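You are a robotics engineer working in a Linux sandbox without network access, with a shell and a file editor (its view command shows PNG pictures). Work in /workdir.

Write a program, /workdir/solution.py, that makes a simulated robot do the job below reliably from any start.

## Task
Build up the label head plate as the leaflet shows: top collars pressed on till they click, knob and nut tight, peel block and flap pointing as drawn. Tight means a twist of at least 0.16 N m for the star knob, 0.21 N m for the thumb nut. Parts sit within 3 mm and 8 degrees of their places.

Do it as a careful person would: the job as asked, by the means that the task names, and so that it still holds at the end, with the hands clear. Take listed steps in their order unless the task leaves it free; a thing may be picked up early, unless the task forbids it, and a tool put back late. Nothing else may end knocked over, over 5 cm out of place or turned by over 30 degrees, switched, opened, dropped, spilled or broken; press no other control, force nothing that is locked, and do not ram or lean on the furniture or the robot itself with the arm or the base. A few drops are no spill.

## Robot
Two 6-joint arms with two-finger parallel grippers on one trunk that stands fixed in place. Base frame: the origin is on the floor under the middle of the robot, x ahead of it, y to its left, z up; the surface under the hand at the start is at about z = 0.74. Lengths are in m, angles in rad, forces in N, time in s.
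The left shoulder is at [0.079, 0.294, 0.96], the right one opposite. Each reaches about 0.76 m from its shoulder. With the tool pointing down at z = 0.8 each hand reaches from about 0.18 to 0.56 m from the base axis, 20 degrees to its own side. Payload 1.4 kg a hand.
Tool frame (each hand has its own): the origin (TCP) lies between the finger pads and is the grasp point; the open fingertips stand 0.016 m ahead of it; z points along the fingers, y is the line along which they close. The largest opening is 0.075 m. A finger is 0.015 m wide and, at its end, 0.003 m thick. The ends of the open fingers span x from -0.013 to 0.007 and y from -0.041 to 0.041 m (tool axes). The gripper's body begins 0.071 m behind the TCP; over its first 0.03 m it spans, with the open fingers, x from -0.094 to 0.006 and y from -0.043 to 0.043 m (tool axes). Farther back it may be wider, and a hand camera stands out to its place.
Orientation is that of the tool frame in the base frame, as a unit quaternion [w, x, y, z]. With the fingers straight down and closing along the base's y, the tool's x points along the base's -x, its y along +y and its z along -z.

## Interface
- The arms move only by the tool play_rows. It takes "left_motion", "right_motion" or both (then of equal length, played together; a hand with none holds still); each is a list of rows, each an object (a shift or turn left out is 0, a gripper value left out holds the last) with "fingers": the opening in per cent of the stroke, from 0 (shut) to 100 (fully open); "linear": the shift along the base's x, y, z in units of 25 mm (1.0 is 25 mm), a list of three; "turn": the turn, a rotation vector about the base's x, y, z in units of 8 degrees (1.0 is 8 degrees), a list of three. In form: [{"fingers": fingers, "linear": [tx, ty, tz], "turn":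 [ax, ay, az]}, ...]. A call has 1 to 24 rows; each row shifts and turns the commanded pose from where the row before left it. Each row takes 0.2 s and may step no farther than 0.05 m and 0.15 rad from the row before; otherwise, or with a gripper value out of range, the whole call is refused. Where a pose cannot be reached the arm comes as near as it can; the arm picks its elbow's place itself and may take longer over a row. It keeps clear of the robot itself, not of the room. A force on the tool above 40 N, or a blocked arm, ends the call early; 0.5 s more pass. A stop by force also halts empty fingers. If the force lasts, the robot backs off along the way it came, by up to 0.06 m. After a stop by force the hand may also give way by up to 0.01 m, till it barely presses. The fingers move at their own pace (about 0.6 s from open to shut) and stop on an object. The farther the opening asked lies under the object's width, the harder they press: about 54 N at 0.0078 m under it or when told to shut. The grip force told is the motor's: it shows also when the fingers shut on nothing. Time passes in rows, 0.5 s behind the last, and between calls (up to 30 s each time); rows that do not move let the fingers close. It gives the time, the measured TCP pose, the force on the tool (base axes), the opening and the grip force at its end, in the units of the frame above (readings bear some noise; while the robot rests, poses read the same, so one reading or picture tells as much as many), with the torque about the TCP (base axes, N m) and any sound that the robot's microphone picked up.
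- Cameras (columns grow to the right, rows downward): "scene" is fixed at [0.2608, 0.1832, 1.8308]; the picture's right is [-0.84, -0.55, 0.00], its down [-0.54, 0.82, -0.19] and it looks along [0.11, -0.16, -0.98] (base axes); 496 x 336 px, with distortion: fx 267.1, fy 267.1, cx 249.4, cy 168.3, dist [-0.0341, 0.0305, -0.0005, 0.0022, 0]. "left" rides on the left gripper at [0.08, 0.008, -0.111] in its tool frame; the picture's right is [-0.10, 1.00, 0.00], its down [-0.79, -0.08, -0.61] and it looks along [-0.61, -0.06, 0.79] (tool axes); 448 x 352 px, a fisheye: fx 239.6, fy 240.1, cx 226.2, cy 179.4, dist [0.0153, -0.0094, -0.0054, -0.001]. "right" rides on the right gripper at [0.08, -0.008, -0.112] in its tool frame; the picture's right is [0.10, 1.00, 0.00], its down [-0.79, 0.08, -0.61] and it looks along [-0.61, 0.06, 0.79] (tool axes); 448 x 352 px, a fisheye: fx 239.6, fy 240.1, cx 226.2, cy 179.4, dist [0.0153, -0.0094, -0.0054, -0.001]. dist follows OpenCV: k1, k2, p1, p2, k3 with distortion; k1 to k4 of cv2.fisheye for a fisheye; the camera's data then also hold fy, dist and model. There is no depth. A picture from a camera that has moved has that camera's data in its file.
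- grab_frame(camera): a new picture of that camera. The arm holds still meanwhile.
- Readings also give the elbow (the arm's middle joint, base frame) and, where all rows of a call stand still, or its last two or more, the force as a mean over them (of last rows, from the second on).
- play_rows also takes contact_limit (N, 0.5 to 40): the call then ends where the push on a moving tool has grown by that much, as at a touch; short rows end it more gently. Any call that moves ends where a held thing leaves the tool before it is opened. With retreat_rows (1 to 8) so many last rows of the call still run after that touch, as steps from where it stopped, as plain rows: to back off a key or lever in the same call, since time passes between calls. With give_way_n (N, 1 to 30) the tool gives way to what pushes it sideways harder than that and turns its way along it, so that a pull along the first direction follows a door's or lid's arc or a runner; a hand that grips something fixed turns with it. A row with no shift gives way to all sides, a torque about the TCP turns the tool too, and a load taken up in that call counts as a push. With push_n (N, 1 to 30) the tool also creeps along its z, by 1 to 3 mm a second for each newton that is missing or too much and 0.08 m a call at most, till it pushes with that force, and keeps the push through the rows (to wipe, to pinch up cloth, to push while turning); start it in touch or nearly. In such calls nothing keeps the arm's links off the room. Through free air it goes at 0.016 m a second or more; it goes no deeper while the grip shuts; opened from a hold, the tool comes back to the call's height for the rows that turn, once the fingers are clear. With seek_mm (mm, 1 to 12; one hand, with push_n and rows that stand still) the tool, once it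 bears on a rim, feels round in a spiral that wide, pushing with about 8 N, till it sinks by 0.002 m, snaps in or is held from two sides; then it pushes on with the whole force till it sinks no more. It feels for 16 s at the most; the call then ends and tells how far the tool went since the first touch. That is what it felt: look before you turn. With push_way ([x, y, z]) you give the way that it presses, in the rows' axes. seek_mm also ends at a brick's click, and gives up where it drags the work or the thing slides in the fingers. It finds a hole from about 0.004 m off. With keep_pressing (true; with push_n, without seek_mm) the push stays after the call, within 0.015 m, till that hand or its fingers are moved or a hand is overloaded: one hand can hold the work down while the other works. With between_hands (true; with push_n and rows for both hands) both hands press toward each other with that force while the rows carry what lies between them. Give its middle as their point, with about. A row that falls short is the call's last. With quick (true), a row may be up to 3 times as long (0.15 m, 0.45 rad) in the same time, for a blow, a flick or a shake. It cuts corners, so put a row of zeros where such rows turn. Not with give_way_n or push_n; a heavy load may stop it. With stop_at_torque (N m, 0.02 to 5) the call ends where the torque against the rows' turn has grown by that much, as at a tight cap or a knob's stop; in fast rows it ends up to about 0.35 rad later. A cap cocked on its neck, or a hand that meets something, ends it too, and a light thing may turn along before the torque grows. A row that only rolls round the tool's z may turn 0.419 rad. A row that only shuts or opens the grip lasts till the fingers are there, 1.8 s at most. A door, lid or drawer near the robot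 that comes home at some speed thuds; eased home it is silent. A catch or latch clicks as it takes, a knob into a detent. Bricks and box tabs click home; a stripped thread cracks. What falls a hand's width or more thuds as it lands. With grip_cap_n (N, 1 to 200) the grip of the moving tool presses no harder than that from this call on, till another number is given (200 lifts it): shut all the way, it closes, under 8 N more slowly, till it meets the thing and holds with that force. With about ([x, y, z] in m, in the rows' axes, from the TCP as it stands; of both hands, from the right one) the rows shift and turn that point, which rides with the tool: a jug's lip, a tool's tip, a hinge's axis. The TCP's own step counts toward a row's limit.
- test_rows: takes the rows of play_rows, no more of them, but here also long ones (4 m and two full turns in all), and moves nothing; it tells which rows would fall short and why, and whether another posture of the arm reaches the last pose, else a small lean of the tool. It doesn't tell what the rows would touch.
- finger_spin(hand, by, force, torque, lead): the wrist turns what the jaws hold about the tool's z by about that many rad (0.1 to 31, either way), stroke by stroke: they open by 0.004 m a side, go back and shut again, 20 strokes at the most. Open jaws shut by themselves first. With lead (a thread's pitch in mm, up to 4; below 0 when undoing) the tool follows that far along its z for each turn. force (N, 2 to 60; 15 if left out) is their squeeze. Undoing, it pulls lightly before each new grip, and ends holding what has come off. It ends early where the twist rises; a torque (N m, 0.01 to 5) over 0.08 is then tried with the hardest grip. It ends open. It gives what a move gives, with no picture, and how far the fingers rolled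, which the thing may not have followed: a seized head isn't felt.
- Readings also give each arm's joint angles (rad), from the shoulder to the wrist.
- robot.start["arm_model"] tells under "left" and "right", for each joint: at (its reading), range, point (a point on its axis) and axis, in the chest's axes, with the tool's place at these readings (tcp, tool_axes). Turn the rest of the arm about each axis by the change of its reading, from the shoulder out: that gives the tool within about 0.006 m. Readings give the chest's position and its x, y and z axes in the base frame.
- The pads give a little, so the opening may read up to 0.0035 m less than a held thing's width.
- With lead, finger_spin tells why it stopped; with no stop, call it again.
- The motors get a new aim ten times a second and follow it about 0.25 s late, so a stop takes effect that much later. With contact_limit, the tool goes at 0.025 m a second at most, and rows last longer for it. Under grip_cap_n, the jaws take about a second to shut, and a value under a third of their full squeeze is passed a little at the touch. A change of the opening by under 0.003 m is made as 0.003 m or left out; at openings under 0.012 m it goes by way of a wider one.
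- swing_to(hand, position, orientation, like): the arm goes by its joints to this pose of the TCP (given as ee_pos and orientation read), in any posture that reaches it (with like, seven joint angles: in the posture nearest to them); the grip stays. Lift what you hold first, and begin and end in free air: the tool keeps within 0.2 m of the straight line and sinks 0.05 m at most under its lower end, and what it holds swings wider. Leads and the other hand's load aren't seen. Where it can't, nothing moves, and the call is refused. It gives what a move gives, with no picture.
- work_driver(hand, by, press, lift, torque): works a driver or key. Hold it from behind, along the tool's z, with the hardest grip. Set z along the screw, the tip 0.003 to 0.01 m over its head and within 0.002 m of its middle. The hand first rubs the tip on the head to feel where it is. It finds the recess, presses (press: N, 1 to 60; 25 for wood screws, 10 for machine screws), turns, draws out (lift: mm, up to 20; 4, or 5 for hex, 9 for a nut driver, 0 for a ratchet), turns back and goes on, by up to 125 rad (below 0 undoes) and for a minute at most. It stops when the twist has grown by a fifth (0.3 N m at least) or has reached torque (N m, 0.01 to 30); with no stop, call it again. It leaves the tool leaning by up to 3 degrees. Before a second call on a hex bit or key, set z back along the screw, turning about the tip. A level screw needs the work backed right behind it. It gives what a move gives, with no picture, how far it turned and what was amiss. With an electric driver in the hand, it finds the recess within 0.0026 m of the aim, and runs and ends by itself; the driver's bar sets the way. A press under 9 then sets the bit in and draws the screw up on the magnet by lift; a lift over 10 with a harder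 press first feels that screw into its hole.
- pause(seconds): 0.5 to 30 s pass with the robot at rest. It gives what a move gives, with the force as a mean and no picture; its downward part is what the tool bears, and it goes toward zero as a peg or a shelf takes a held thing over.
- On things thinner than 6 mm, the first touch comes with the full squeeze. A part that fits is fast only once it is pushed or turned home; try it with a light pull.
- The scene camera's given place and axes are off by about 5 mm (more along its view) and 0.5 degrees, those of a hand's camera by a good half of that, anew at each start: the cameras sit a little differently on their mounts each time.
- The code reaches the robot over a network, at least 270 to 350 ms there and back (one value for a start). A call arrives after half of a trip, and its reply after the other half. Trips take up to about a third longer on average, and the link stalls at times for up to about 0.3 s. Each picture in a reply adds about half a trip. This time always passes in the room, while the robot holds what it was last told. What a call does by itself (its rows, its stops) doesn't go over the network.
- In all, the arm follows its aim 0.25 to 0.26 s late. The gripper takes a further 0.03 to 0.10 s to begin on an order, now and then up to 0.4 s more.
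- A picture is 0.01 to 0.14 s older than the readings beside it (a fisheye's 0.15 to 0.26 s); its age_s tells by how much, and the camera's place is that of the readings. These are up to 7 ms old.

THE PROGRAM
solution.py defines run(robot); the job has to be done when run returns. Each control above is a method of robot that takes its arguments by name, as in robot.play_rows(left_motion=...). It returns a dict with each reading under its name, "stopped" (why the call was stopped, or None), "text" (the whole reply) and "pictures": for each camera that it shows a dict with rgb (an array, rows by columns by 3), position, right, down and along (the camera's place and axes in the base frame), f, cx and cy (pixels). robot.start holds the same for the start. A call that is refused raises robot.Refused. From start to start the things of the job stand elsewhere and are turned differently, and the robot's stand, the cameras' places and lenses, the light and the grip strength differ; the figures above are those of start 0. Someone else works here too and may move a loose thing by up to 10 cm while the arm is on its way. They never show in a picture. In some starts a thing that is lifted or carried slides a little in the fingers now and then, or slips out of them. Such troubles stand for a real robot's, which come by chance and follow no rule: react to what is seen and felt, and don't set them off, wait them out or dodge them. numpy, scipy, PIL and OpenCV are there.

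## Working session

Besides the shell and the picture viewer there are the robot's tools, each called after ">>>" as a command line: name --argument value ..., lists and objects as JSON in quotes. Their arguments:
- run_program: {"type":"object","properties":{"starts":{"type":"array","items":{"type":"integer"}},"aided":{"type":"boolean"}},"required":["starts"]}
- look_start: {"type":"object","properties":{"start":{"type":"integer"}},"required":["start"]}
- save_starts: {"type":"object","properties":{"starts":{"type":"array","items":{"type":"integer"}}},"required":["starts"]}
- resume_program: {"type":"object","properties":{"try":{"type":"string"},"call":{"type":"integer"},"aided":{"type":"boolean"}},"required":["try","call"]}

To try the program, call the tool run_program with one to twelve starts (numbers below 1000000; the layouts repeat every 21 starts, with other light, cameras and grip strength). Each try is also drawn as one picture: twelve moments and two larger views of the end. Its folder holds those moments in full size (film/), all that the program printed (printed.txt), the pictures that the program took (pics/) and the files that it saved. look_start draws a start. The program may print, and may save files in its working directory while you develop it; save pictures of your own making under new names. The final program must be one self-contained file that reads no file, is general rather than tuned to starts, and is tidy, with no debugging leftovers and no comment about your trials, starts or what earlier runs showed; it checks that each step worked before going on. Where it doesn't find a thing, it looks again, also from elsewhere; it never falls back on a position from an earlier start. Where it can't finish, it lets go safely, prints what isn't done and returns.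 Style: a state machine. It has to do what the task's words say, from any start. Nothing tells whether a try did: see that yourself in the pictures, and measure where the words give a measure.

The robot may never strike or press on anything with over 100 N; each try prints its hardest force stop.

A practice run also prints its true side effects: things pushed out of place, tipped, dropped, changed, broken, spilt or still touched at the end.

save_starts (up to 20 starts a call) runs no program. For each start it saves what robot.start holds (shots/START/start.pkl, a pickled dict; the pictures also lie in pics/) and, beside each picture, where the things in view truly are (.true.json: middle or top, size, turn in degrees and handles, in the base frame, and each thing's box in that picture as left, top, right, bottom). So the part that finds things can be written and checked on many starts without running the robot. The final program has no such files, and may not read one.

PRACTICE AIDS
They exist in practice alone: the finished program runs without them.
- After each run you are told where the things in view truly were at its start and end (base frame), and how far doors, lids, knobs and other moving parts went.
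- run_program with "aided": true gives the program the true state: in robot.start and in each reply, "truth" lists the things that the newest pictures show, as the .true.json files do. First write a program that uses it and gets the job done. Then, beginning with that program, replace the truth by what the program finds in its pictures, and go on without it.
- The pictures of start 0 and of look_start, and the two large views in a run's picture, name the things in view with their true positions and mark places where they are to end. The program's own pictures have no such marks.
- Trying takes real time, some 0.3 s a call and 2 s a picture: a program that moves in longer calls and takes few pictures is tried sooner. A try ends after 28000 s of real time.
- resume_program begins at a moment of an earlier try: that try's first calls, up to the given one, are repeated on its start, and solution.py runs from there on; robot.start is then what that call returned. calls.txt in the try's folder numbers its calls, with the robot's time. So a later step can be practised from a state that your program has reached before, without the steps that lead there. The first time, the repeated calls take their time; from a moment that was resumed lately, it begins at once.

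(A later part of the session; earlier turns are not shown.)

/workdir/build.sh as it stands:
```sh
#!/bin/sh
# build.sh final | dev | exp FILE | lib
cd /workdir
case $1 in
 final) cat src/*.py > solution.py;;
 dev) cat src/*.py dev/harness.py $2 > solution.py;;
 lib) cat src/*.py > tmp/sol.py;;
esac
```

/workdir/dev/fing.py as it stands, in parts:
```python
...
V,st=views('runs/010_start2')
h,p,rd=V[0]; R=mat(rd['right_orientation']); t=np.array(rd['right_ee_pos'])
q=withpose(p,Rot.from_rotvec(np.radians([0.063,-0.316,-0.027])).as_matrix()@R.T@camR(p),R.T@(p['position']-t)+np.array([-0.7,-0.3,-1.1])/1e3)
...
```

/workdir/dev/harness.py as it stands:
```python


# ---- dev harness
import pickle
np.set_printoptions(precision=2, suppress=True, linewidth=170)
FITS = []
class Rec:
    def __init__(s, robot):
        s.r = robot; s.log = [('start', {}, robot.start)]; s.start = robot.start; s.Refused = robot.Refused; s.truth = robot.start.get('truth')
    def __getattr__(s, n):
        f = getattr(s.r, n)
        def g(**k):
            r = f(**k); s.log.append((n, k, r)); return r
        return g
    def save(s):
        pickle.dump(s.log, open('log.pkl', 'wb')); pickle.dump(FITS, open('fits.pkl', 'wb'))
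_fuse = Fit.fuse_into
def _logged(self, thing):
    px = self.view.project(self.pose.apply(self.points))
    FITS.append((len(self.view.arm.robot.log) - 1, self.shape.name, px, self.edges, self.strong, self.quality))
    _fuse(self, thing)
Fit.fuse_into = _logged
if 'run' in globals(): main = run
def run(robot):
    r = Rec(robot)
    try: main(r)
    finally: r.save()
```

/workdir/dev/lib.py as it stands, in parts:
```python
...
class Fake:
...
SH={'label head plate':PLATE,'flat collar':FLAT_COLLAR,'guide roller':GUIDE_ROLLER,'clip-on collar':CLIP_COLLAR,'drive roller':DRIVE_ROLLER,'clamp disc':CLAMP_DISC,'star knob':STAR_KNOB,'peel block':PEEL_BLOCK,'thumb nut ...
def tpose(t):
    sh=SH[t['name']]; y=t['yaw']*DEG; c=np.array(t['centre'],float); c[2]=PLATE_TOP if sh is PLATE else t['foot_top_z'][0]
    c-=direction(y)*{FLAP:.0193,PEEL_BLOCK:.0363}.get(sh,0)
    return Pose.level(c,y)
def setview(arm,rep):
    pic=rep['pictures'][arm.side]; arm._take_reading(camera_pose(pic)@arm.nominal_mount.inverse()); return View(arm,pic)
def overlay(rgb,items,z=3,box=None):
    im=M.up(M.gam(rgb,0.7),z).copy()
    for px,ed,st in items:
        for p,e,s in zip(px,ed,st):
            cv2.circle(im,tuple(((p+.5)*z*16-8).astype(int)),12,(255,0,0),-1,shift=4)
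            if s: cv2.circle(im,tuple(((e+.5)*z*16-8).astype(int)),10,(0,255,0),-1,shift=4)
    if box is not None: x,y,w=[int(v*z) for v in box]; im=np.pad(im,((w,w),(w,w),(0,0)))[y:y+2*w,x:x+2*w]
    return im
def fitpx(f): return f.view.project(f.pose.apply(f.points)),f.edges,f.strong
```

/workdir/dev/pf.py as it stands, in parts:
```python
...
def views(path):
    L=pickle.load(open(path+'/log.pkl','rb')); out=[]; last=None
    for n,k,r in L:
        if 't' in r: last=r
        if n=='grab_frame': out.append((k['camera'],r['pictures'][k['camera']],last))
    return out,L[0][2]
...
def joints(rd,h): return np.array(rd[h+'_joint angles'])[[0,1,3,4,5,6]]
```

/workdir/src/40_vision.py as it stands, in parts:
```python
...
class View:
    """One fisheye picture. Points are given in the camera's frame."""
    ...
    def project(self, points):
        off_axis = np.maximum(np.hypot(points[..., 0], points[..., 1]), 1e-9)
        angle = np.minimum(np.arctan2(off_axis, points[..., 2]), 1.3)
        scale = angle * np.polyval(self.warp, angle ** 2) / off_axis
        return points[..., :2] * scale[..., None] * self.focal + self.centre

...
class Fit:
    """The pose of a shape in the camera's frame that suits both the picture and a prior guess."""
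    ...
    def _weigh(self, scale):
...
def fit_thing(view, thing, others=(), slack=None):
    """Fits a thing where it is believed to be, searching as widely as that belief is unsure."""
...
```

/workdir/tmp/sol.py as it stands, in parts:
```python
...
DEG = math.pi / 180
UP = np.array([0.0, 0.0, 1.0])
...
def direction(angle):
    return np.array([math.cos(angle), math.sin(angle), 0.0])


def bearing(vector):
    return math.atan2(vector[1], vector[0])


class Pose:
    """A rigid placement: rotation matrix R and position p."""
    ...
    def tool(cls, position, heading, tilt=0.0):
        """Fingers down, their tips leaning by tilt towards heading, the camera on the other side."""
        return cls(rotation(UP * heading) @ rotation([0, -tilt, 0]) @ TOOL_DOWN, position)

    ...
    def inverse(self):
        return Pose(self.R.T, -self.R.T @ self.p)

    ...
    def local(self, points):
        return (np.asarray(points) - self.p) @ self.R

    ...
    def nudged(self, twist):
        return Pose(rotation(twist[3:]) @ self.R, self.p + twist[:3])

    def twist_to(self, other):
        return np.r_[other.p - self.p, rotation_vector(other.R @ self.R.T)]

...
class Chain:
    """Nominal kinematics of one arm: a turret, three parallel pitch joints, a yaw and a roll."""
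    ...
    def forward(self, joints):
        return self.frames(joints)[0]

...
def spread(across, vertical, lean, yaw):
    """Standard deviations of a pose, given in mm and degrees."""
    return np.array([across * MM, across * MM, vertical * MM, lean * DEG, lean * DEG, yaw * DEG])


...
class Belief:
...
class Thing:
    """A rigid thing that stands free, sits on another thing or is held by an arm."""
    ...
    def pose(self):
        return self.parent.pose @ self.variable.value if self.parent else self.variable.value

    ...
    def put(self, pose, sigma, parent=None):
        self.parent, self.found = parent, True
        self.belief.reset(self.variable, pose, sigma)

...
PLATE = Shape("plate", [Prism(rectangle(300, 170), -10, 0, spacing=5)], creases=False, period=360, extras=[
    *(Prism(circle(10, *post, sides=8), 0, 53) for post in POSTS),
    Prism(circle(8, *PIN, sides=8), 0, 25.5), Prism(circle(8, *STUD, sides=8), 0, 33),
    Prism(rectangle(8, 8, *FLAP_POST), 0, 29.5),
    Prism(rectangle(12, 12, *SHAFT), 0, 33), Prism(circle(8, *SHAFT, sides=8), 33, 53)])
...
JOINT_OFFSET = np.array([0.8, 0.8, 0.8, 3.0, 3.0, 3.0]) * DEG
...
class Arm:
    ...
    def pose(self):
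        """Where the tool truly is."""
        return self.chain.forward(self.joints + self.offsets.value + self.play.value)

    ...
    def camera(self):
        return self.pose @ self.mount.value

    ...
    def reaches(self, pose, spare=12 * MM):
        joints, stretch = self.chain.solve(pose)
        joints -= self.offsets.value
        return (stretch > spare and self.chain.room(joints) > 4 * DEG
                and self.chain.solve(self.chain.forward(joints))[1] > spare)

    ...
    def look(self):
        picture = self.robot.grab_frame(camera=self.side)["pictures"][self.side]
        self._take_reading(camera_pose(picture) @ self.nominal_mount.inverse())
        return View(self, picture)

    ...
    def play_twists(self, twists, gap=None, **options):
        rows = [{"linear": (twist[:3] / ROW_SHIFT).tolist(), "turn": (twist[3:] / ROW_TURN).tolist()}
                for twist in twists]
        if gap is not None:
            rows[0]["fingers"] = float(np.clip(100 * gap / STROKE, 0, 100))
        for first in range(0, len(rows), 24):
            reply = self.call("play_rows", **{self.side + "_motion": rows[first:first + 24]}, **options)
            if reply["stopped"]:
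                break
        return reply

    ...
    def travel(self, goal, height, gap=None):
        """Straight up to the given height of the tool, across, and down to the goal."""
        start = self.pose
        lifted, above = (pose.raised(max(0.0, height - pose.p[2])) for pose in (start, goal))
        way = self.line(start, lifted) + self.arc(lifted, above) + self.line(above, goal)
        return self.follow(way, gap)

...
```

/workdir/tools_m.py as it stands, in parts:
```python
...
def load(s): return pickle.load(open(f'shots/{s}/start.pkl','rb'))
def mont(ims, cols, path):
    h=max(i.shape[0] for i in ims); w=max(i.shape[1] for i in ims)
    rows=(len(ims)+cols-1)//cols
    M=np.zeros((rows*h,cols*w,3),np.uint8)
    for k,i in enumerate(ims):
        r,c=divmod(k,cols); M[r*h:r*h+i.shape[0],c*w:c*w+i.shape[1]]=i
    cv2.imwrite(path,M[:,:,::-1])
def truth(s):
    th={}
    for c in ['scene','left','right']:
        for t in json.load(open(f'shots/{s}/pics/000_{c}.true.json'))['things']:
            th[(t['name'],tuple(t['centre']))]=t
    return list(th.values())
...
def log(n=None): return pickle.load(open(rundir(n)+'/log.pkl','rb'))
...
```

View /workdir/tmp/a.png

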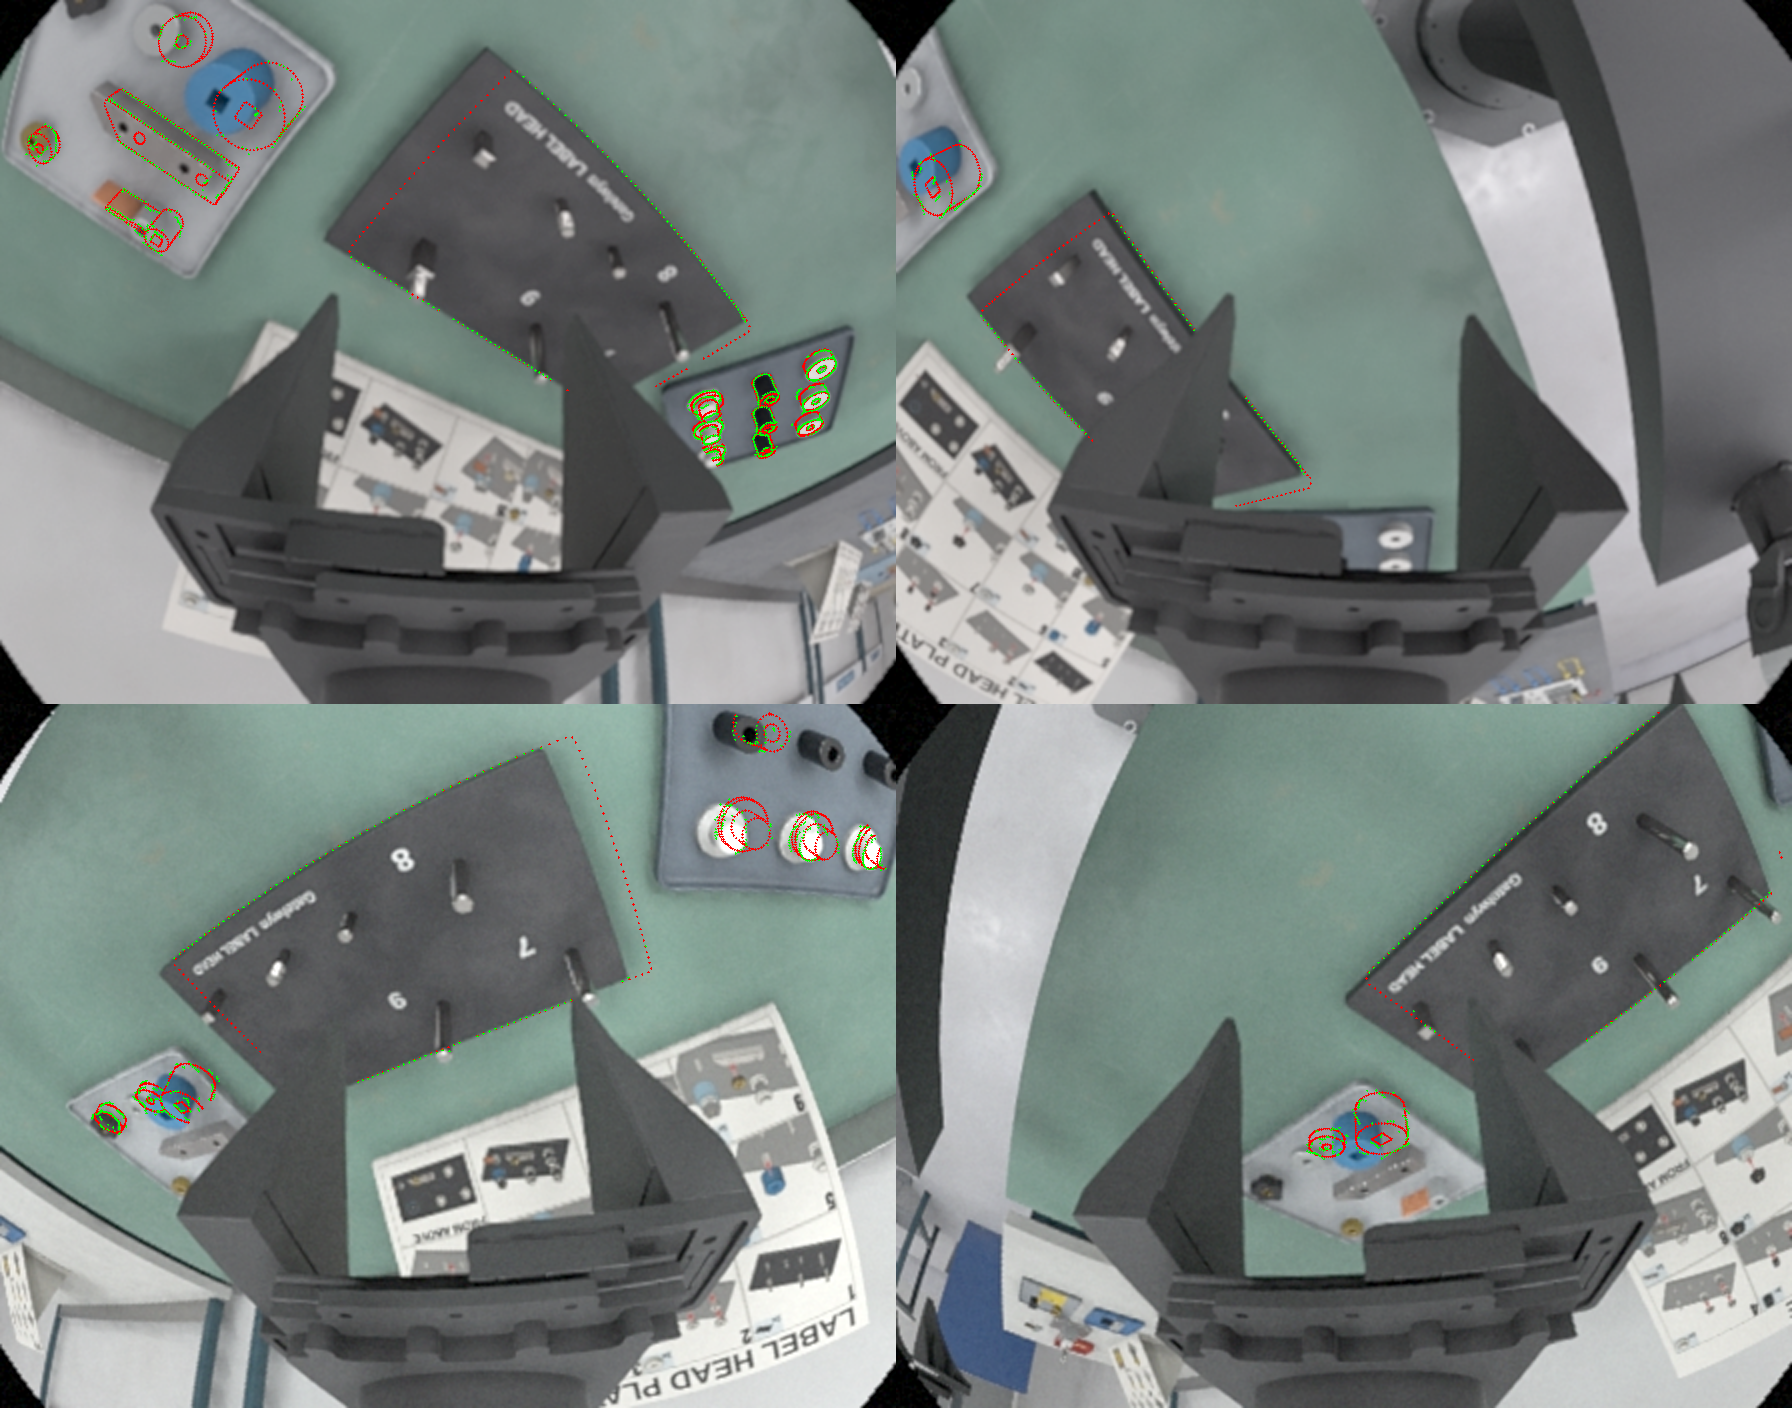

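```bash
cd /workdir && python3 - <<'E'
exec(open('dev/lib.py').read())
L=M.log(12); B=Belief(); r=Fake(L[0][2]); arms={s:Arm(r,s,B) for s in('left','right')}
things=[]
for t in M.truth(0):
    if t['name'] in SH:
        th=Thing(SH[t['name']],B); th.put(tpose(t),spread(5,1,.1,3) if th.shape is PLATE else spread(3,1,.1,5)); th.t=tpose(t); things.append(th)
plate=[t for t in things if t.shape is PLATE][0]
ims=[]
for n,k,rep in L[:14]:
    if n=='play_rows': last=rep
    if n!='grab_frame': continue
    a=arms[k['camera']]; v=setview(a,rep); t0=time.time()
    print(a.reading.twist_to(a.chain.forward(a.joints))*1e3, a.joints-np.array(last['right_joint angles'])[Chain.JOINTS], a.reading.p*1e3-np.array(last['right_ee_pos'])*1e3)
    items=[]
    for th in things:
        f=Fit(v,th.shape,a.camera.inverse()@th.pose,np.zeros((6,6)),[2])
        if f.count>=12: items.append(fitpx(f))
    ims.append(overlay(rep['pictures'][a.side]['rgb'],items,2))
M.mont(ims[:4],2,'tmp/a.png')
E
```

```text
[ 0.    0.   -0.   -0.   -0.01 -0.  ] [ 0. -0.  0. -0. -0. -0.] [-0.31  0.3   0.43]
[ 0.    0.   -0.   -0.   -0.01  0.  ] [ 0.   -0.    0.01 -0.01 -0.    0.  ] [ 0.47  0.96 -0.06]
[ 0.    0.   -0.    0.   -0.01  0.  ] [-0.   -0.    0.01 -0.01  0.   -0.  ] [-0.28 -0.11 -0.04]
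[ 0.    0.   -0.    0.   -0.01 -0.  ] [-0. -0.  0. -0. -0. -0.] [-0.08  0.05  0.25]
[ 0.    0.   -0.    0.01 -0.01 -0.  ] [-0.   -0.    0.01 -0.    0.   -0.  ] [-0.33 -0.15  0.29]
[ 0.    0.   -0.    0.01 -0.01  0.  ] [-0.   -0.01  0.01 -0.01 -0.    0.  ] [-0.19 -0.29 -0.09]
```

View /workdir/tmp/a.png

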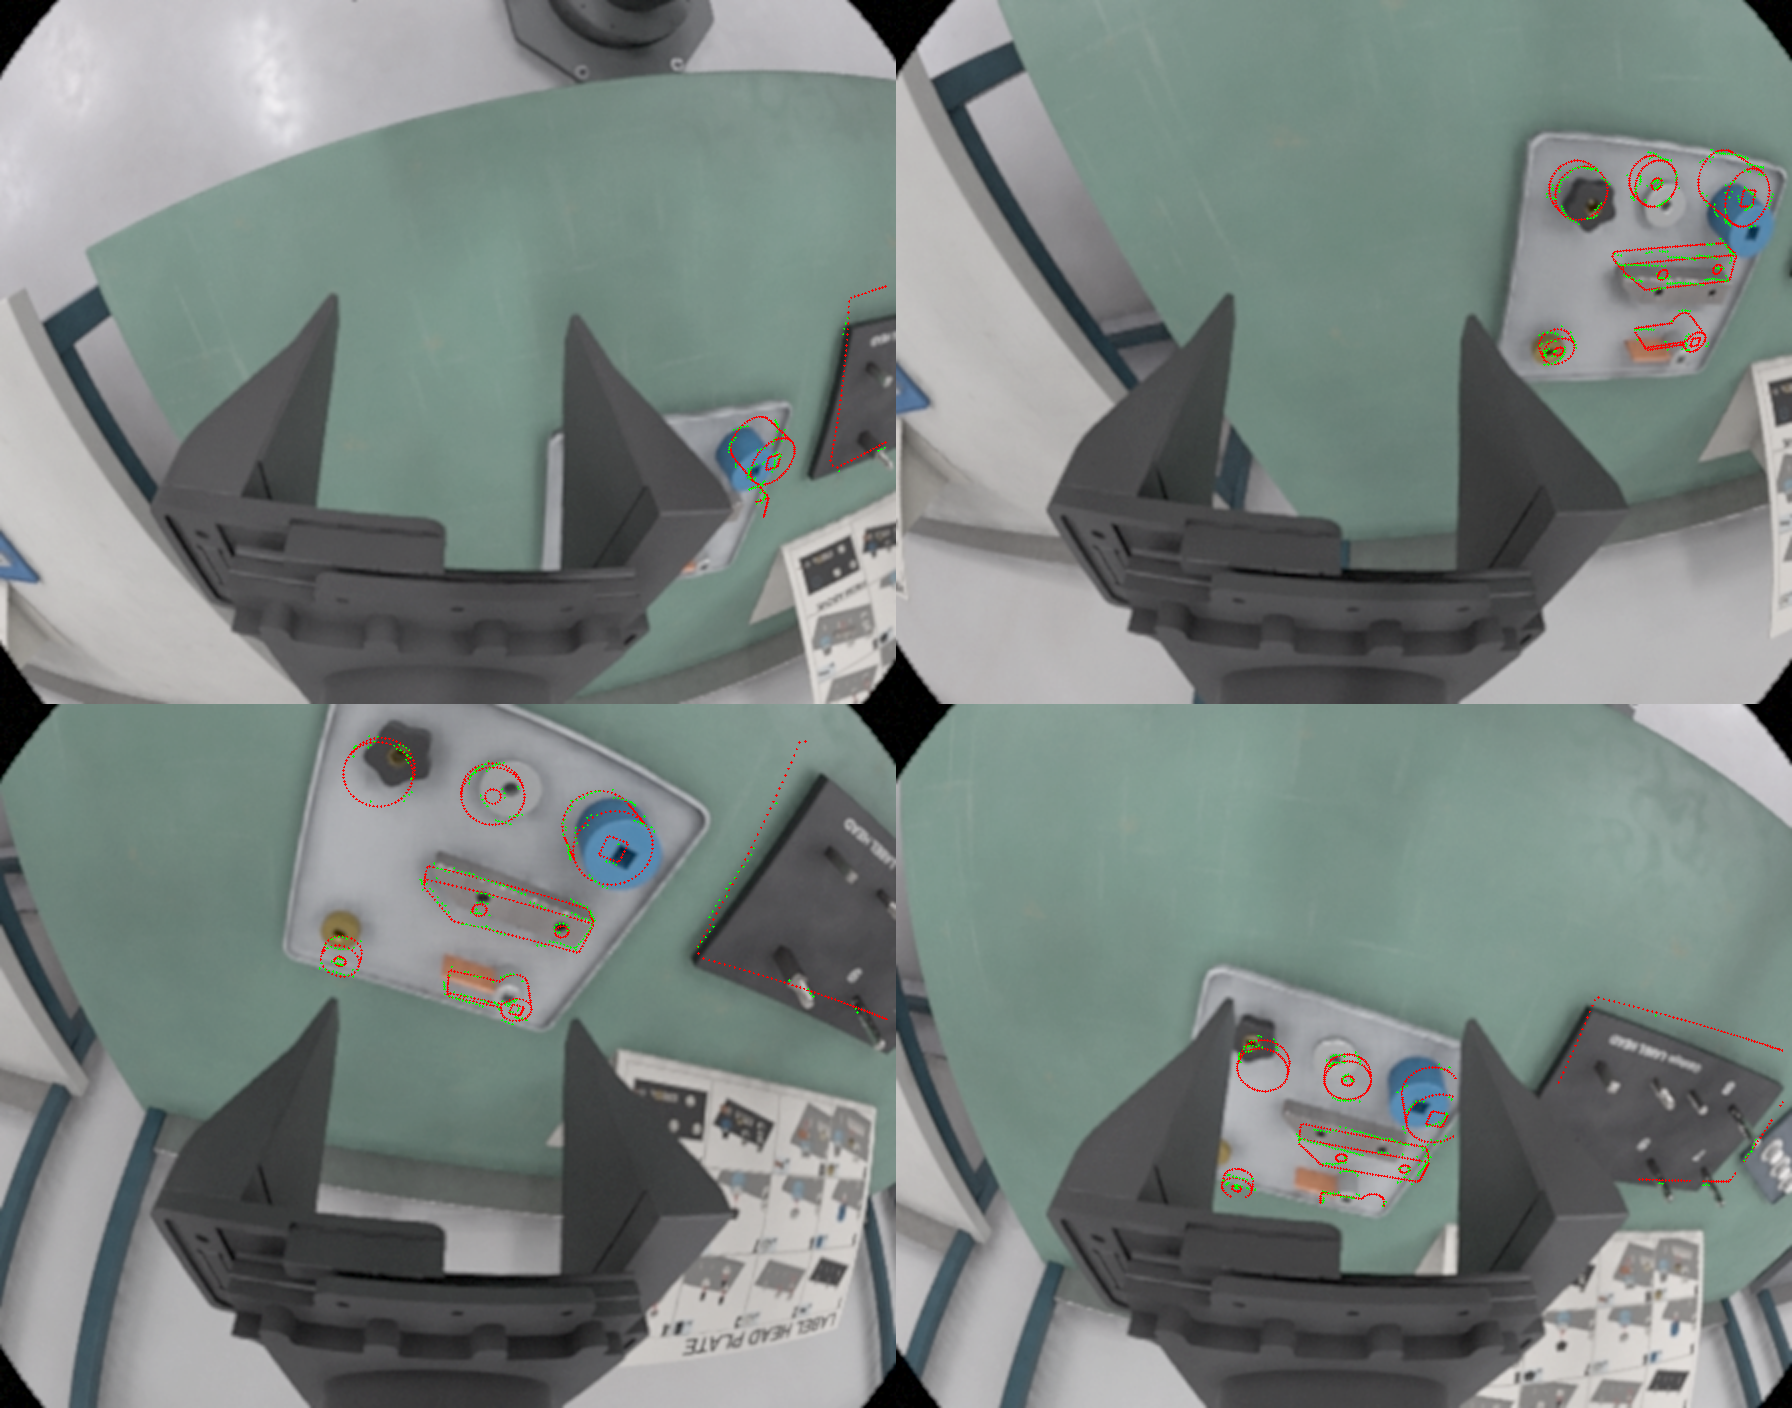

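```bash
cd /workdir && python3 - <<'E'
exec(open('dev/lib.py').read())
from scipy.optimize import least_squares
L=M.log(12); B=Belief(); r=Fake(L[0][2]); arms={s:Arm(r,s,B) for s in('left','right')}
P=[tpose(t) for t in M.truth(0) if 'plate' in t['name']][0]
plate=Thing(PLATE,B); plate.put(P,np.zeros(6)); D={'left':[],'right':[]}
for n,k,rep in L:
    if n!='grab_frame': continue
    a=arms[k['camera']]; v=setview(a,rep)
    f=fit_thing(v,plate,slack=spread(10,10,2,2))
    if f.count>60:
        cam=P@f.pose.inverse(); print(a.side,f.count,'%.2f'%f.quality,a.camera.twist_to(cam)*[1e3,1e3,1e3,57,57,57],a.joints/DEG)
        if f.quality>.9: D[a.side].append((a.joints.copy(),f))
for s,a in arms.items():
    def res(x):
        o=[x[:6]/JOINT_OFFSET,x[6:]/spread(3,3,.3,.3)]
        for q,f in D[s]:
            rel=(a.chain.forward(q+x[:6])@a.nominal_mount.nudged(x[6:])).inverse()@P
            W=np.linalg.cholesky(np.linalg.inv(np.linalg.inv(f.information+np.eye(6))+np.diag(spread(1,1,.2,.2)**2))).T
            o.append(W@f.pose.twist_to(rel))
        return np.concatenate(o)
    x=least_squares(res,np.zeros(12),x_scale=.01).x; print(s,x[:6]/DEG,x[6:9]*1e3,x[9:]/DEG); print(res(x).reshape(-1,6))
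E
```

```text
right 67 1.00 [-23.61  -4.98  -0.37  -2.19  -4.6    4.89] [-25.16  23.67  98.24  72.66  90.12  -0.19]
right 102 0.98 [ -8.94 -11.65  -2.02  -1.45  -3.61   5.6 ] [-0.41 46.94 51.53 69.34 89.82 -0.64]
right 119 1.00 [-13.95  -7.21  -2.72  -0.48  -4.54   5.36] [ 0.07 26.3  86.54 71.8  90.11 -0.07]
right 156 0.99 [-8.56 -1.13 -3.68  0.18 -4.46  5.55] [25.29 44.85 54.43 71.26 89.66  0.69]
right 144 1.00 [-5.72  5.08 -3.78  1.64 -3.81  5.47] [47.8  46.46 52.05 71.17 90.05 -0.06]
right 97 0.58 [-10.14 -34.53 -14.44   2.08  -3.94   5.21] [49.47 28.89 83.23 71.14 90.43 -0.73]
left 98 1.00 [ 4.98 -3.39  8.9  -1.2   1.51  0.49] [-24.86  23.01  99.28  71.8   89.8    0.43]
left 124 0.99 [ 0.98  0.93  6.77 -0.36  2.89  0.11] [-0.45 45.99 52.73 69.29 89.69 -0.13]
left 109 1.00 [ 4.69  7.05  8.32 -0.57  2.39 -0.01] [ 0.09 26.38 87.54 71.64 90.16 -0.07]
left 160 0.99 [-0.59  3.85  5.43  1.41  2.28 -0.14] [25.07 45.89 52.7  71.19 90.36 -0.16]
left 154 1.00 [ 1.63  9.27  3.26  2.53  1.46 -0.21] [47.95 45.89 53.9  70.74 89.99  0.16]
left 120 1.00 [5.06 9.19 5.43 2.28 1.24 0.07] [49.89 28.24 83.2  71.37 89.84  0.12]
left [-0.99  1.68 -1.96  3.18 -0.22 -0.51] [ 0.17 -1.76 -6.21] [-0.02 -0.12  0.04]
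[[-1.24  2.1  -2.45  1.06 -0.07 -0.17]
 [ 0.06 -0.59 -2.07 -0.06 -0.41  0.15]
 [-5.12  2.41 -1.22 -1.75 -0.04  0.08]
 [-5.7   2.78  1.67 -0.21 -1.55  0.13]
 [ 0.46  2.05 -0.43 -1.47 -0.97  1.2 ]
 [-1.62 -0.24  1.91 -0.27 -0.64  3.43]
 [ 3.59 -2.84  0.06  0.72  0.03  4.65]
 [ 7.63 -3.84 -0.57  0.13  2.57  3.25]]
right [ 2.38 -0.12 -0.13 -3.65  0.73 -3.74] [17.74 -8.54 -3.49] [-0.07 -0.42  0.12]
[[ 2.98 -0.15 -0.16 -1.22  0.24 -1.25]
 [ 5.91 -2.85 -1.16 -0.24 -1.41  0.4 ]
 [-6.45  0.92 -3.79  0.85  0.61  0.71]
 [-5.78 -4.12 -4.66  2.28 -0.55  0.06]
 [-0.68 -0.6  -1.35 -1.24 -2.14  1.99]
 [ 3.38 -0.94 -0.98  1.05 -2.09 -0.97]
 [ 6.79  3.28  2.99  1.84 -1.8  -0.4 ]]
```

```bash
cd /workdir && cat dev/cal2.py dev/cal3.py | head -70; cat runs/012_start0/calls.txt | head -12; python3 - <<'E'
exec(open('dev/lib.py').read())
L=M.log(12)
for n,k,rep in L[:8]:
    if n=='grab_frame': print([(t['name'],t['centre'],t['yaw']) for t in rep['truth'] if 'plate' in t['name']] if isinstance(rep['truth'],list) else rep['truth'])
    if n=='play_rows': print(len(k['right_motion'] if 'right_motion' in k else k['left_motion']),rep['t'],rep['chest position'],rep['text'][:200])
E
```

```text
from dev.pf import *
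from scipy.sparse import lil_matrix
D=pickle.load(open('tmp/cal1.pkl','rb'))
new={}
for s in D:
  for h in('right','left'):
    R=[r for r in D[s][0] if r['h']==h]
    def one(g,r,x):
        q=pert(r['p0'],x); A=r['A'].copy(); A[:,2]=g[0]*r['Z']
        res=[(((proj(q,A)-r['m'])*r['n']).sum(1)+np.where(r['Z'],g[1],g[2]))/0.2]
        for k,uv in r['B']: res.append((proj(q,np.array([*g[3+2*k:5+2*k],g[9]]))-uv)/0.1)
        return np.concatenate(res)
    g0=np.r_[0.010,0,0,BL[:,:2].ravel(),0.01]; ng=len(g0)
    x0=np.r_[g0,np.concatenate([r['x'] for r in R])]
    ns=[len(one(g0,r,r['x'])) for r in R]; S=lil_matrix((sum(ns),len(x0))); o=0
    for i,n in enumerate(ns): S[o:o+n,:ng]=1; S[o:o+n,ng+6*i:ng+6*i+6]=1; o+=n
    f=lambda x:np.concatenate([one(x[:ng],r,x[ng+6*i:ng+6*i+6]) for i,r in enumerate(R)])
    sol=least_squares(f,x0,jac_sparsity=S,loss='cauchy',x_scale='jac',max_nfev=40)
    print(s,h,'T',sol.x[0]*1000,'bias',sol.x[1:3],sol.x[3:ng]*1000,np.median(abs(sol.fun)))
    for i,r in enumerate(R): r['x']=sol.x[ng+6*i:ng+6*i+6]; r['q']=pert(r['p0'],r['x'])
pickle.dump(D,open('tmp/cal2.pkl','wb'))
from dev.pf import *
D=pickle.load(open('tmp/cal2.pkl','rb'))
PL={2:((0.424,-0.135),-139),6:((0.525,0.066),-90)}
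for s in D:
  for h in('right','left'):
    R=[r for r in D[s][0] if r['h']==h]; K=Kin(D[s][1]['arm_model'][h])
    e=[]
    for r in R:
        r['j']=joints(r['rd'],h); Rt,t,Ps,As=K.fk(r['j'],True); r['T']=(Rt,t)
        e.append(np.r_[(t-r['rd'][h+'_ee_pos'])*1000,np.degrees(Rot.from_matrix(Rt@mat(r['rd'][h+'_orientation']).T).as_rotvec())])
        # gravity torque, crude masses
        cm=[(Ps[1]+Ps[2])/2,(Ps[2]+Ps[3])/2,Ps[4],Ps[5]+(t-Ps[5])*0.3]; ms=[1.4,1.0,0.7,0.9]; first=[1,2,3,5]
        r['tau']=np.array([sum(m*9.81*As[i]@np.cross(c-Ps[i],[0,0,-1]) for c,m,f in zip(cm,ms,first) if f>=i) for i in range(6)])
    print(s,h,'fk-read',np.mean(e,0),np.std(e,0))
    def model(x,r):
        dq=x[:6]+x[6:12]*r['tau']
        R1,t1=K.fk(r['j']+dq); R0,t0=r['T']; Rc=R0.T@camR(r['p']); tc=R0.T@(r['p']['position']-t0)
        Rw=R1@Rot.from_rotvec(x[15:18]).as_matrix()@Rc; tw=t1+R1@(tc+x[12:15])
        Q=Rz(np.radians(PL[s][1])+x[20]).T
        return Q@Rw,Q@(tw-np.r_[PL[s][0]+x[18:20],0.74]), Q
    def errs(x):
        o=[]
        for r in R:
            Rm,tm,Q=model(x,r); o.append(np.r_[Q.T@(r['q']['position']-tm)*1000,np.degrees(Q.T@Rot.from_matrix(camR(r['q'])@Rm.T).as_rotvec())])
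        return np.array(o)
    for name,sc in (('offsets',1e-6),('+sag',0.02)):
        sig=np.r_[[0.05]*6,[sc]*6,[0.003]*3,[0.01]*3,0.0005,0.0005,0.005]
        sol=least_squares(lambda x:np.r_[(errs(x)/[.5,.5,.5,.15,.15,.15]).ravel(),x/sig],np.zeros(21),x_scale=sig,loss='soft_l1'); x=sol.x
        print('  ',name,'rms',errs(x).std(0),'off',np.degrees(x[:6]),'c',np.degrees(x[6:12]),'cam',x[12:15]*1000,np.degrees(x[15:18]))
    if s==2 and h=='right': print(errs(x))
1 3.9 s play_rows
2 6.0 s play_rows
3 6.3 s grab_frame
4 8.7 s play_rows
5 9.1 s grab_frame
6 11.6 s play_rows
7 12.1 s grab_frame
8 14.3 s play_rows
9 14.7 s grab_frame
10 17.1 s play_rows
11 17.4 s grab_frame
12 20.0 s play_rows
16 3.9 [0.0002, 0.0002, 0.96] t: 3.9
left_ee_pos: [0.1786, 0.5544, 0.9614]
left_orientation: [-0.002, -0.537, 0.843, 0.0]
left_ft_force: [0.5, -0.7, -1.5]
left_moment: [0.03, 0.0, 0.02]
left_finger_gap: 0.0751
left_grasp_force: 0.
6 6.0 [0.0002, 0.0002, 0.96] t: 6.0
left_ee_pos: [0.1788, 0.5545, 0.9612]
left_orientation: [-0.002, -0.537, 0.843, 0.0]
left_ft_force: [1.1, 1.1, 0.7]
left_moment: [0.01, 0.01, 0.04]
left_finger_gap: 0.0751
left_grasp_force: 0.0
[('label head plate', [0.523, 0.032, 0.774], -94.0)]
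7 8.7 [0.0002, 0.0002, 0.96] t: 8.7
left_ee_pos: [0.1788, 0.5545, 0.9612]
left_orientation: [-0.002, -0.537, 0.843, 0.0]
left_ft_force: [0.6, 1.4, -0.5]
left_moment: [0.01, 0.03, 0.01]
left_finger_gap: 0.0751
left_grasp_force: 0.
[('label head plate', [0.523, 0.032, 0.774], -94.0)]
8 11.6 [0.0002, 0.0002, 0.96] t: 11.6
left_ee_pos: [0.1787, 0.5545, 0.9613]
left_orientation: [-0.002, -0.537, 0.843, 0.0]
left_ft_force: [0.5, 0.2, 0.5]
left_moment: [0.0, 0.02, 0.03]
left_finger_gap: 0.0751
left_grasp_force: 0.0
[('label head plate', [0.523, 0.032, 0.774], -94.0)]
```

```bash
cd /workdir && cat > dev/batch.py <<'E'
exec(open('dev/lib.py').read())
from scipy.optimize import least_squares
path,st=sys.argv[1],int(sys.argv[2])
L=pickle.load(open(path+'/log.pkl','rb')); B=Belief(); r=Fake(L[0][2]); arms={s:Arm(r,s,B) for s in('left','right')}
P=[tpose(t) for t in M.truth(st) if 'plate' in t['name']][0]
plate=Thing(PLATE,B); plate.put(P,np.zeros(6)); D={'left':[],'right':[]}
for n,k,rep in L:
    if n!='grab_frame': continue
    a=arms[k['camera']]; v=setview(a,rep)
    f=fit_thing(v,plate,slack=spread(10,10,2,2))
    if f.count>60 and f.quality>.9:
        D[a.side].append((a.joints.copy(),f,np.median(np.abs(f._weigh(.4)))))
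for s,a in arms.items():
    if not D[s]: continue
    def errs(x):
        return [f.pose.twist_to((a.chain.forward(q+x[:6])@a.nominal_mount.nudged(x[6:12])).inverse()@P.nudged(x[12:])) for q,f,_ in D[s]]
    def res(x):
        o=[x[:6]/JOINT_OFFSET,x[6:12]/spread(3,3,.3,.3),x[12:]/spread(float(sys.argv[3]),float(sys.argv[3]),.1,.5)]
        for (q,f,_),e in zip(D[s],errs(x)):
            o.append(np.linalg.cholesky(np.linalg.inv(np.linalg.inv(f.information+np.eye(6))+np.diag(spread(1,1,.2,.2)**2))).T@e)
        return np.concatenate(o)
    x=least_squares(res,np.zeros(18),x_scale=.01).x; print(s,len(D[s]),x[:6]/DEG,x[6:9]*1e3,x[9:12]/DEG,x[12:15]*1e3,x[15:]/DEG); print('  rms',res(x)[18:].reshape(-1,6).std(0),'px',np.median([m for *_,m in D[s]]))
E
python3 dev/batch.py runs/008_start2 2 1;python3 dev/batch.py runs/008_start6 6 1; python3 dev/batch.py runs/012_start0 0 1;  python3 dev/batch.py runs/012_start0 0 30
```

```text
left 35 [ 0.54  0.42  0.03 -0.67  1.92  0.65] [-2.95 -3.3  -3.58] [-0.24  0.08  0.06] [ 0.67 -0.71  0.72] [-0.18  0.3   0.06]
  rms [1.03 0.66 0.65 0.37 0.58 0.46] px 0.05959542842239815
right 35 [-0.06  0.21  0.4  -1.11 -1.13 -5.47] [-0.12 -0.11 -1.91] [ 0.05 -0.32 -0.05] [ 1.77  0.58 -1.18] [0.26 0.35 0.38]
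  rms [0.85 0.58 0.67 0.58 0.55 0.55] px 0.06587435724982206
left 35 [-0.5   0.14  0.3  -0.53 -0.96  3.16] [-5.21 -0.7  -2.37] [ 0.08 -0.16 -0.02] [ 3.22 -1.86 -0.21] [-0.2   0.31  0.3 ]
  rms [0.98 0.92 0.74 0.44 0.53 0.44] px 0.0634354836197375
right 35 [ 1.15  0.21  0.14 -2.78  2.18 -0.65] [ 1.72  0.69 -9.78] [-0.29 -0.23 -0.02] [4.56 2.83 0.96] [0.02 0.3  1.08]
  rms [0.93 0.69 0.45 0.51 0.63 0.25] px 0.05898995801836531
left 6 [-1.    1.07 -1.1   2.97 -0.34  0.1 ] [ 3.73 -1.24 -4.36] [-0.   -0.15  0.03] [-5.09  2.26 -0.5 ] [-0.19  0.24  1.02]
  rms [2.59 0.61 0.88 0.56 0.93 1.5 ] px 0.06537400578964633
right 5 [ 2.08  0.6  -1.03 -3.4   0.51 -4.69] [10.41 -6.33 -4.8 ] [-0.05 -0.31  0.07] [6.24 3.56 0.65] [0.11 0.15 1.04]
  rms [3.26 1.29 1.07 0.98 0.55 0.62] px 0.05293418267427852
left 6 [ 0.19  0.62 -0.93  3.28 -0.31  0.32] [ 6.84  0.19 -4.31] [ 0.02 -0.22  0.  ] [-14.66  -3.57   2.22] [-0.16  0.28  0.1 ]
  rms [1.11 0.71 0.91 0.59 0.91 1.48] px 0.06537400578964633
right 5 [ 0.03  1.24 -1.27 -3.97  0.27 -5.54] [ 1.95  0.16 -3.79] [ 0.   -0.15 -0.06] [24.   -1.86 -3.14] [0.18 0.06 0.03]
  rms [0.8  0.68 0.68 0.9  0.66 0.47] px 0.05293418267427852
```

```bash
cd /workdir && python3 dev/batch.py runs/008_start2 2 30;python3 dev/batch.py runs/008_start6 6 30; python3 - <<'E'
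exec(open('dev/lib.py').read())
for s in (0,2,6):
    st=M.load(s)
    for h in('left','right'):
        m=st['arm_model'][h]; c=Arm(Fake(st),h,Belief()).chain
        print(s,h,m['point'][0],m['axis'][0],m['at'][0],np.abs(c.links)*1e3,c.wrist_in_tool*1e3,st['chest position'],st['chest axes'])
E
```

```text
left 35 [ 0.42  0.26 -0.07 -0.5   1.92  0.64] [-3.16 -3.3  -3.93] [-0.23  0.09  0.06] [ 1.62 -0.04  2.88] [-0.23  0.26  0.16]
  rms [1.   0.68 0.65 0.37 0.57 0.45] px 0.05959542842239815
right 35 [-0.33  0.35  0.76 -1.65 -1.11 -5.5 ] [ 0.05 -0.16 -0.71] [ 0.05 -0.3  -0.05] [ 3.12 -1.11 -4.75] [0.24 0.33 0.13]
  rms [0.84 0.48 0.67 0.59 0.56 0.55] px 0.06587435724982206
left 35 [-0.15  0.36  0.46 -1.06 -1.    3.17] [-5.34 -0.6  -0.89] [ 0.06 -0.11 -0.03] [ 3.63 -5.89 -3.83] [-0.25  0.24 -0.05]
  rms [0.99 0.84 0.69 0.44 0.52 0.44] px 0.0634354836197375
right 35 [-0.05  0.56 -0.54 -2.82  2.11 -0.81] [ 1.37  0.32 -7.86] [-0.33 -0.13 -0.02] [15.94 -4.03  0.58] [0.16 0.1  0.06]
  rms [0.84 0.46 0.5  0.42 0.61 0.26] px 0.05898995801836531
0 left [0.06, 0.3, -0.0409] [0.0, 0.0, -1.0] 0.3091 [263.98 252.25  74.02] [ -44.04   -0.06 -166.3 ] [0.0002, 0.0002, 0.96] [[1.0, 0.0, 0.0], [0.0, 1.0, 0.0], [0.0, 0.0, 1.0]]
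0 right [0.06, -0.3, -0.0409] [0.0, 0.0, 1.0] -0.4763 [264.03 252.21  74.02] [ -43.94   -0.04 -166.22] [0.0002, 0.0002, 0.96] [[1.0, 0.0, 0.0], [0.0, 1.0, 0.0], [0.0, 0.0, 1.0]]
2 left [0.06, 0.3, -0.0409] [0.0, 0.0, -1.0] -0.38327 [264.03 252.23  73.99] [ -44.04    0.07 -166.34] [0.0002, 0.0, 0.96] [[1.0, 0.0, 0.0], [0.0, 1.0, 0.0], [0.0, 0.0, 1.0]]
2 right [0.06, -0.3, -0.0409] [0.0, 0.0, 1.0] 0.21276 [264.04 252.28  73.94] [ -43.93    0.04 -166.35] [0.0002, 0.0, 0.96] [[1.0, 0.0, 0.0], [0.0, 1.0, 0.0], [0.0, 0.0, 1.0]]
6 left [0.06, 0.3, -0.0409] [0.0, 0.0, -1.0] -0.73077 [263.99 252.22  73.94] [ -43.94   -0.08 -166.31] [0.0001, -0.0002, 0.9599] [[1.0, 0.0, 0.0], [0.0, 1.0, 0.0], [0.0, 0.0, 1.0]]
6 right [0.06, -0.3, -0.0409] [0.0, 0.0, 1.0] 0.58975 [264.01 252.26  74.01] [ -43.98   -0.01 -166.36] [0.0001, -0.0002, 0.9599] [[1.0, 0.0, 0.0], [0.0, 1.0, 0.0], [0.0, 0.0, 1.0]]
```

```bash
cd /workdir && cat > dev/e_cal.py <<'E'
def main(r):
    B=Belief(); arms={s:Arm(r,s,B) for s in('left','right')}
    C={0:(.523,.032),3:(.388,-.161),5:(.52,-.035),1:(.549,.026)}
    c=[t['centre'] for t in r.start['truth'] if 'plate' in t['name']][0]
    rng=np.random.default_rng(1)
    def park(a):
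        sg=1 if a.side=='left' else -1
        a.travel(Pose.tool(a.chain.base*[1,1,0]+direction(sg*65*DEG)*0.28+UP*0.96,sg*65*DEG),0.96)
    park(arms['left'])
    for side in('right','left'):
        a=arms[side]; n=0
        pic=r.start['pictures'][side]; v=View(a,pic)
        for it in range(5000):
            p=np.array([c[0]+rng.uniform(-.3,.1),c[1]+rng.uniform(-.3,.3),rng.uniform(.86,.98)])
            az=bearing(p-a.chain.base)
            g=Pose.tool(p,az+rng.uniform(-1.6,1.6),rng.uniform(-20,25)*DEG)
            if not a.reaches(g) or p[0]<.25 or abs(az)>1.1 or np.linalg.norm((p-a.chain.base)[:2])<.25: continue
            q=v.project((g@a.mount.value).local(np.array([c[0],c[1],.755])))
            if not(40<q[1]<130 and 90<q[0]<360): continue
            rep=a.travel(g,0.88); a.look(); n+=1
            if n==45: break
        park(a)
E
./build.sh dev dev/e_cal.py; python3 -c "import solution"
```

```text
(no output)
```

>>> run_program --starts '[0]' --aided true

```text
start 0: the program ran to its end; ended at 381 s after 188 calls; force stops 0; side effects: none; picture: runs/013_start0/film.png
truly, at the start (base frame, m): label head plate middle [0.523, 0.032, 0.774], turned -94.0 degrees; flat collar middle [0.472, 0.449, 0.75], turned -114.0 degrees; guide roller middle [0.534, 0.421, 0.757], turned -114.0 degrees; flat collar middle [0.445, 0.388, 0.75], turned -114.0 degrees; guide roller middle [0.507, 0.36, 0.757], turned -114.0 degrees; flat collar middle [0.418, 0.328, 0.75], turned -114.0 degrees; guide roller middle [0.48, 0.3, 0.757], turned -114.0 degrees; drive roller middle [0.523, -0.222, 0.761], turned -99.0 degrees; clamp disc middle [0.513, -0.287, 0.748], turned -99.0 degrees; peel block middle [0.585, -0.268, 0.753],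 turned -99.0 degrees; wipe-down flap middle [0.651, -0.269, 0.757], turned -99.0 degrees; clip-on collar middle [0.596, 0.392, 0.753], turned -24.0 degrees; clip-on collar middle [0.569, 0.332, 0.753], turned -24.0 degrees; clip-on collar middle [0.542, 0.272, 0.753], turned -24.0 degrees; star knob middle [0.503, -0.348, 0.753], turned -9.0 degrees; thumb nut middle [0.632, -0.373, 0.752], turned -9.0 degrees
truly, at the end (base frame, m): label head plate middle [0.523, 0.032, 0.774], turned -94.0 degrees; flat collar middle [0.472, 0.449, 0.75], turned -114.0 degrees; guide roller middle [0.534, 0.421, 0.757], turned -114.0 degrees; flat collar middle [0.445, 0.388, 0.75], turned -114.0 degrees; guide roller middle [0.507, 0.36, 0.757], turned -114.0 degrees; flat collar middle [0.418, 0.328, 0.75], turned -114.0 degrees; guide roller middle [0.48, 0.3, 0.757], turned -114.0 degrees; drive roller middle [0.523, -0.222, 0.761], turned -99.0 degrees; clamp disc middle [0.513, -0.287, 0.748], turned -99.0 degrees; peel block middle [0.585, -0.268, 0.753], turned -99.0 degrees; wipe-down flap middle [0.651, -0.269, 0.757], turned -99.0 degrees; clip-on collar middle [0.596, 0.392, 0.753], turned -24.0 degrees; clip-on collar middle [0.569, 0.332, 0.753], turned -24.0 degrees; clip-on collar middle [0.542, 0.272, 0.753], turned -24.0 degrees; star knob middle [0.503, -0.348, 0.753], turned -9.0 degrees; thumb nut middle [0.632, -0.373, 0.752], turned -9.0 degrees
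```

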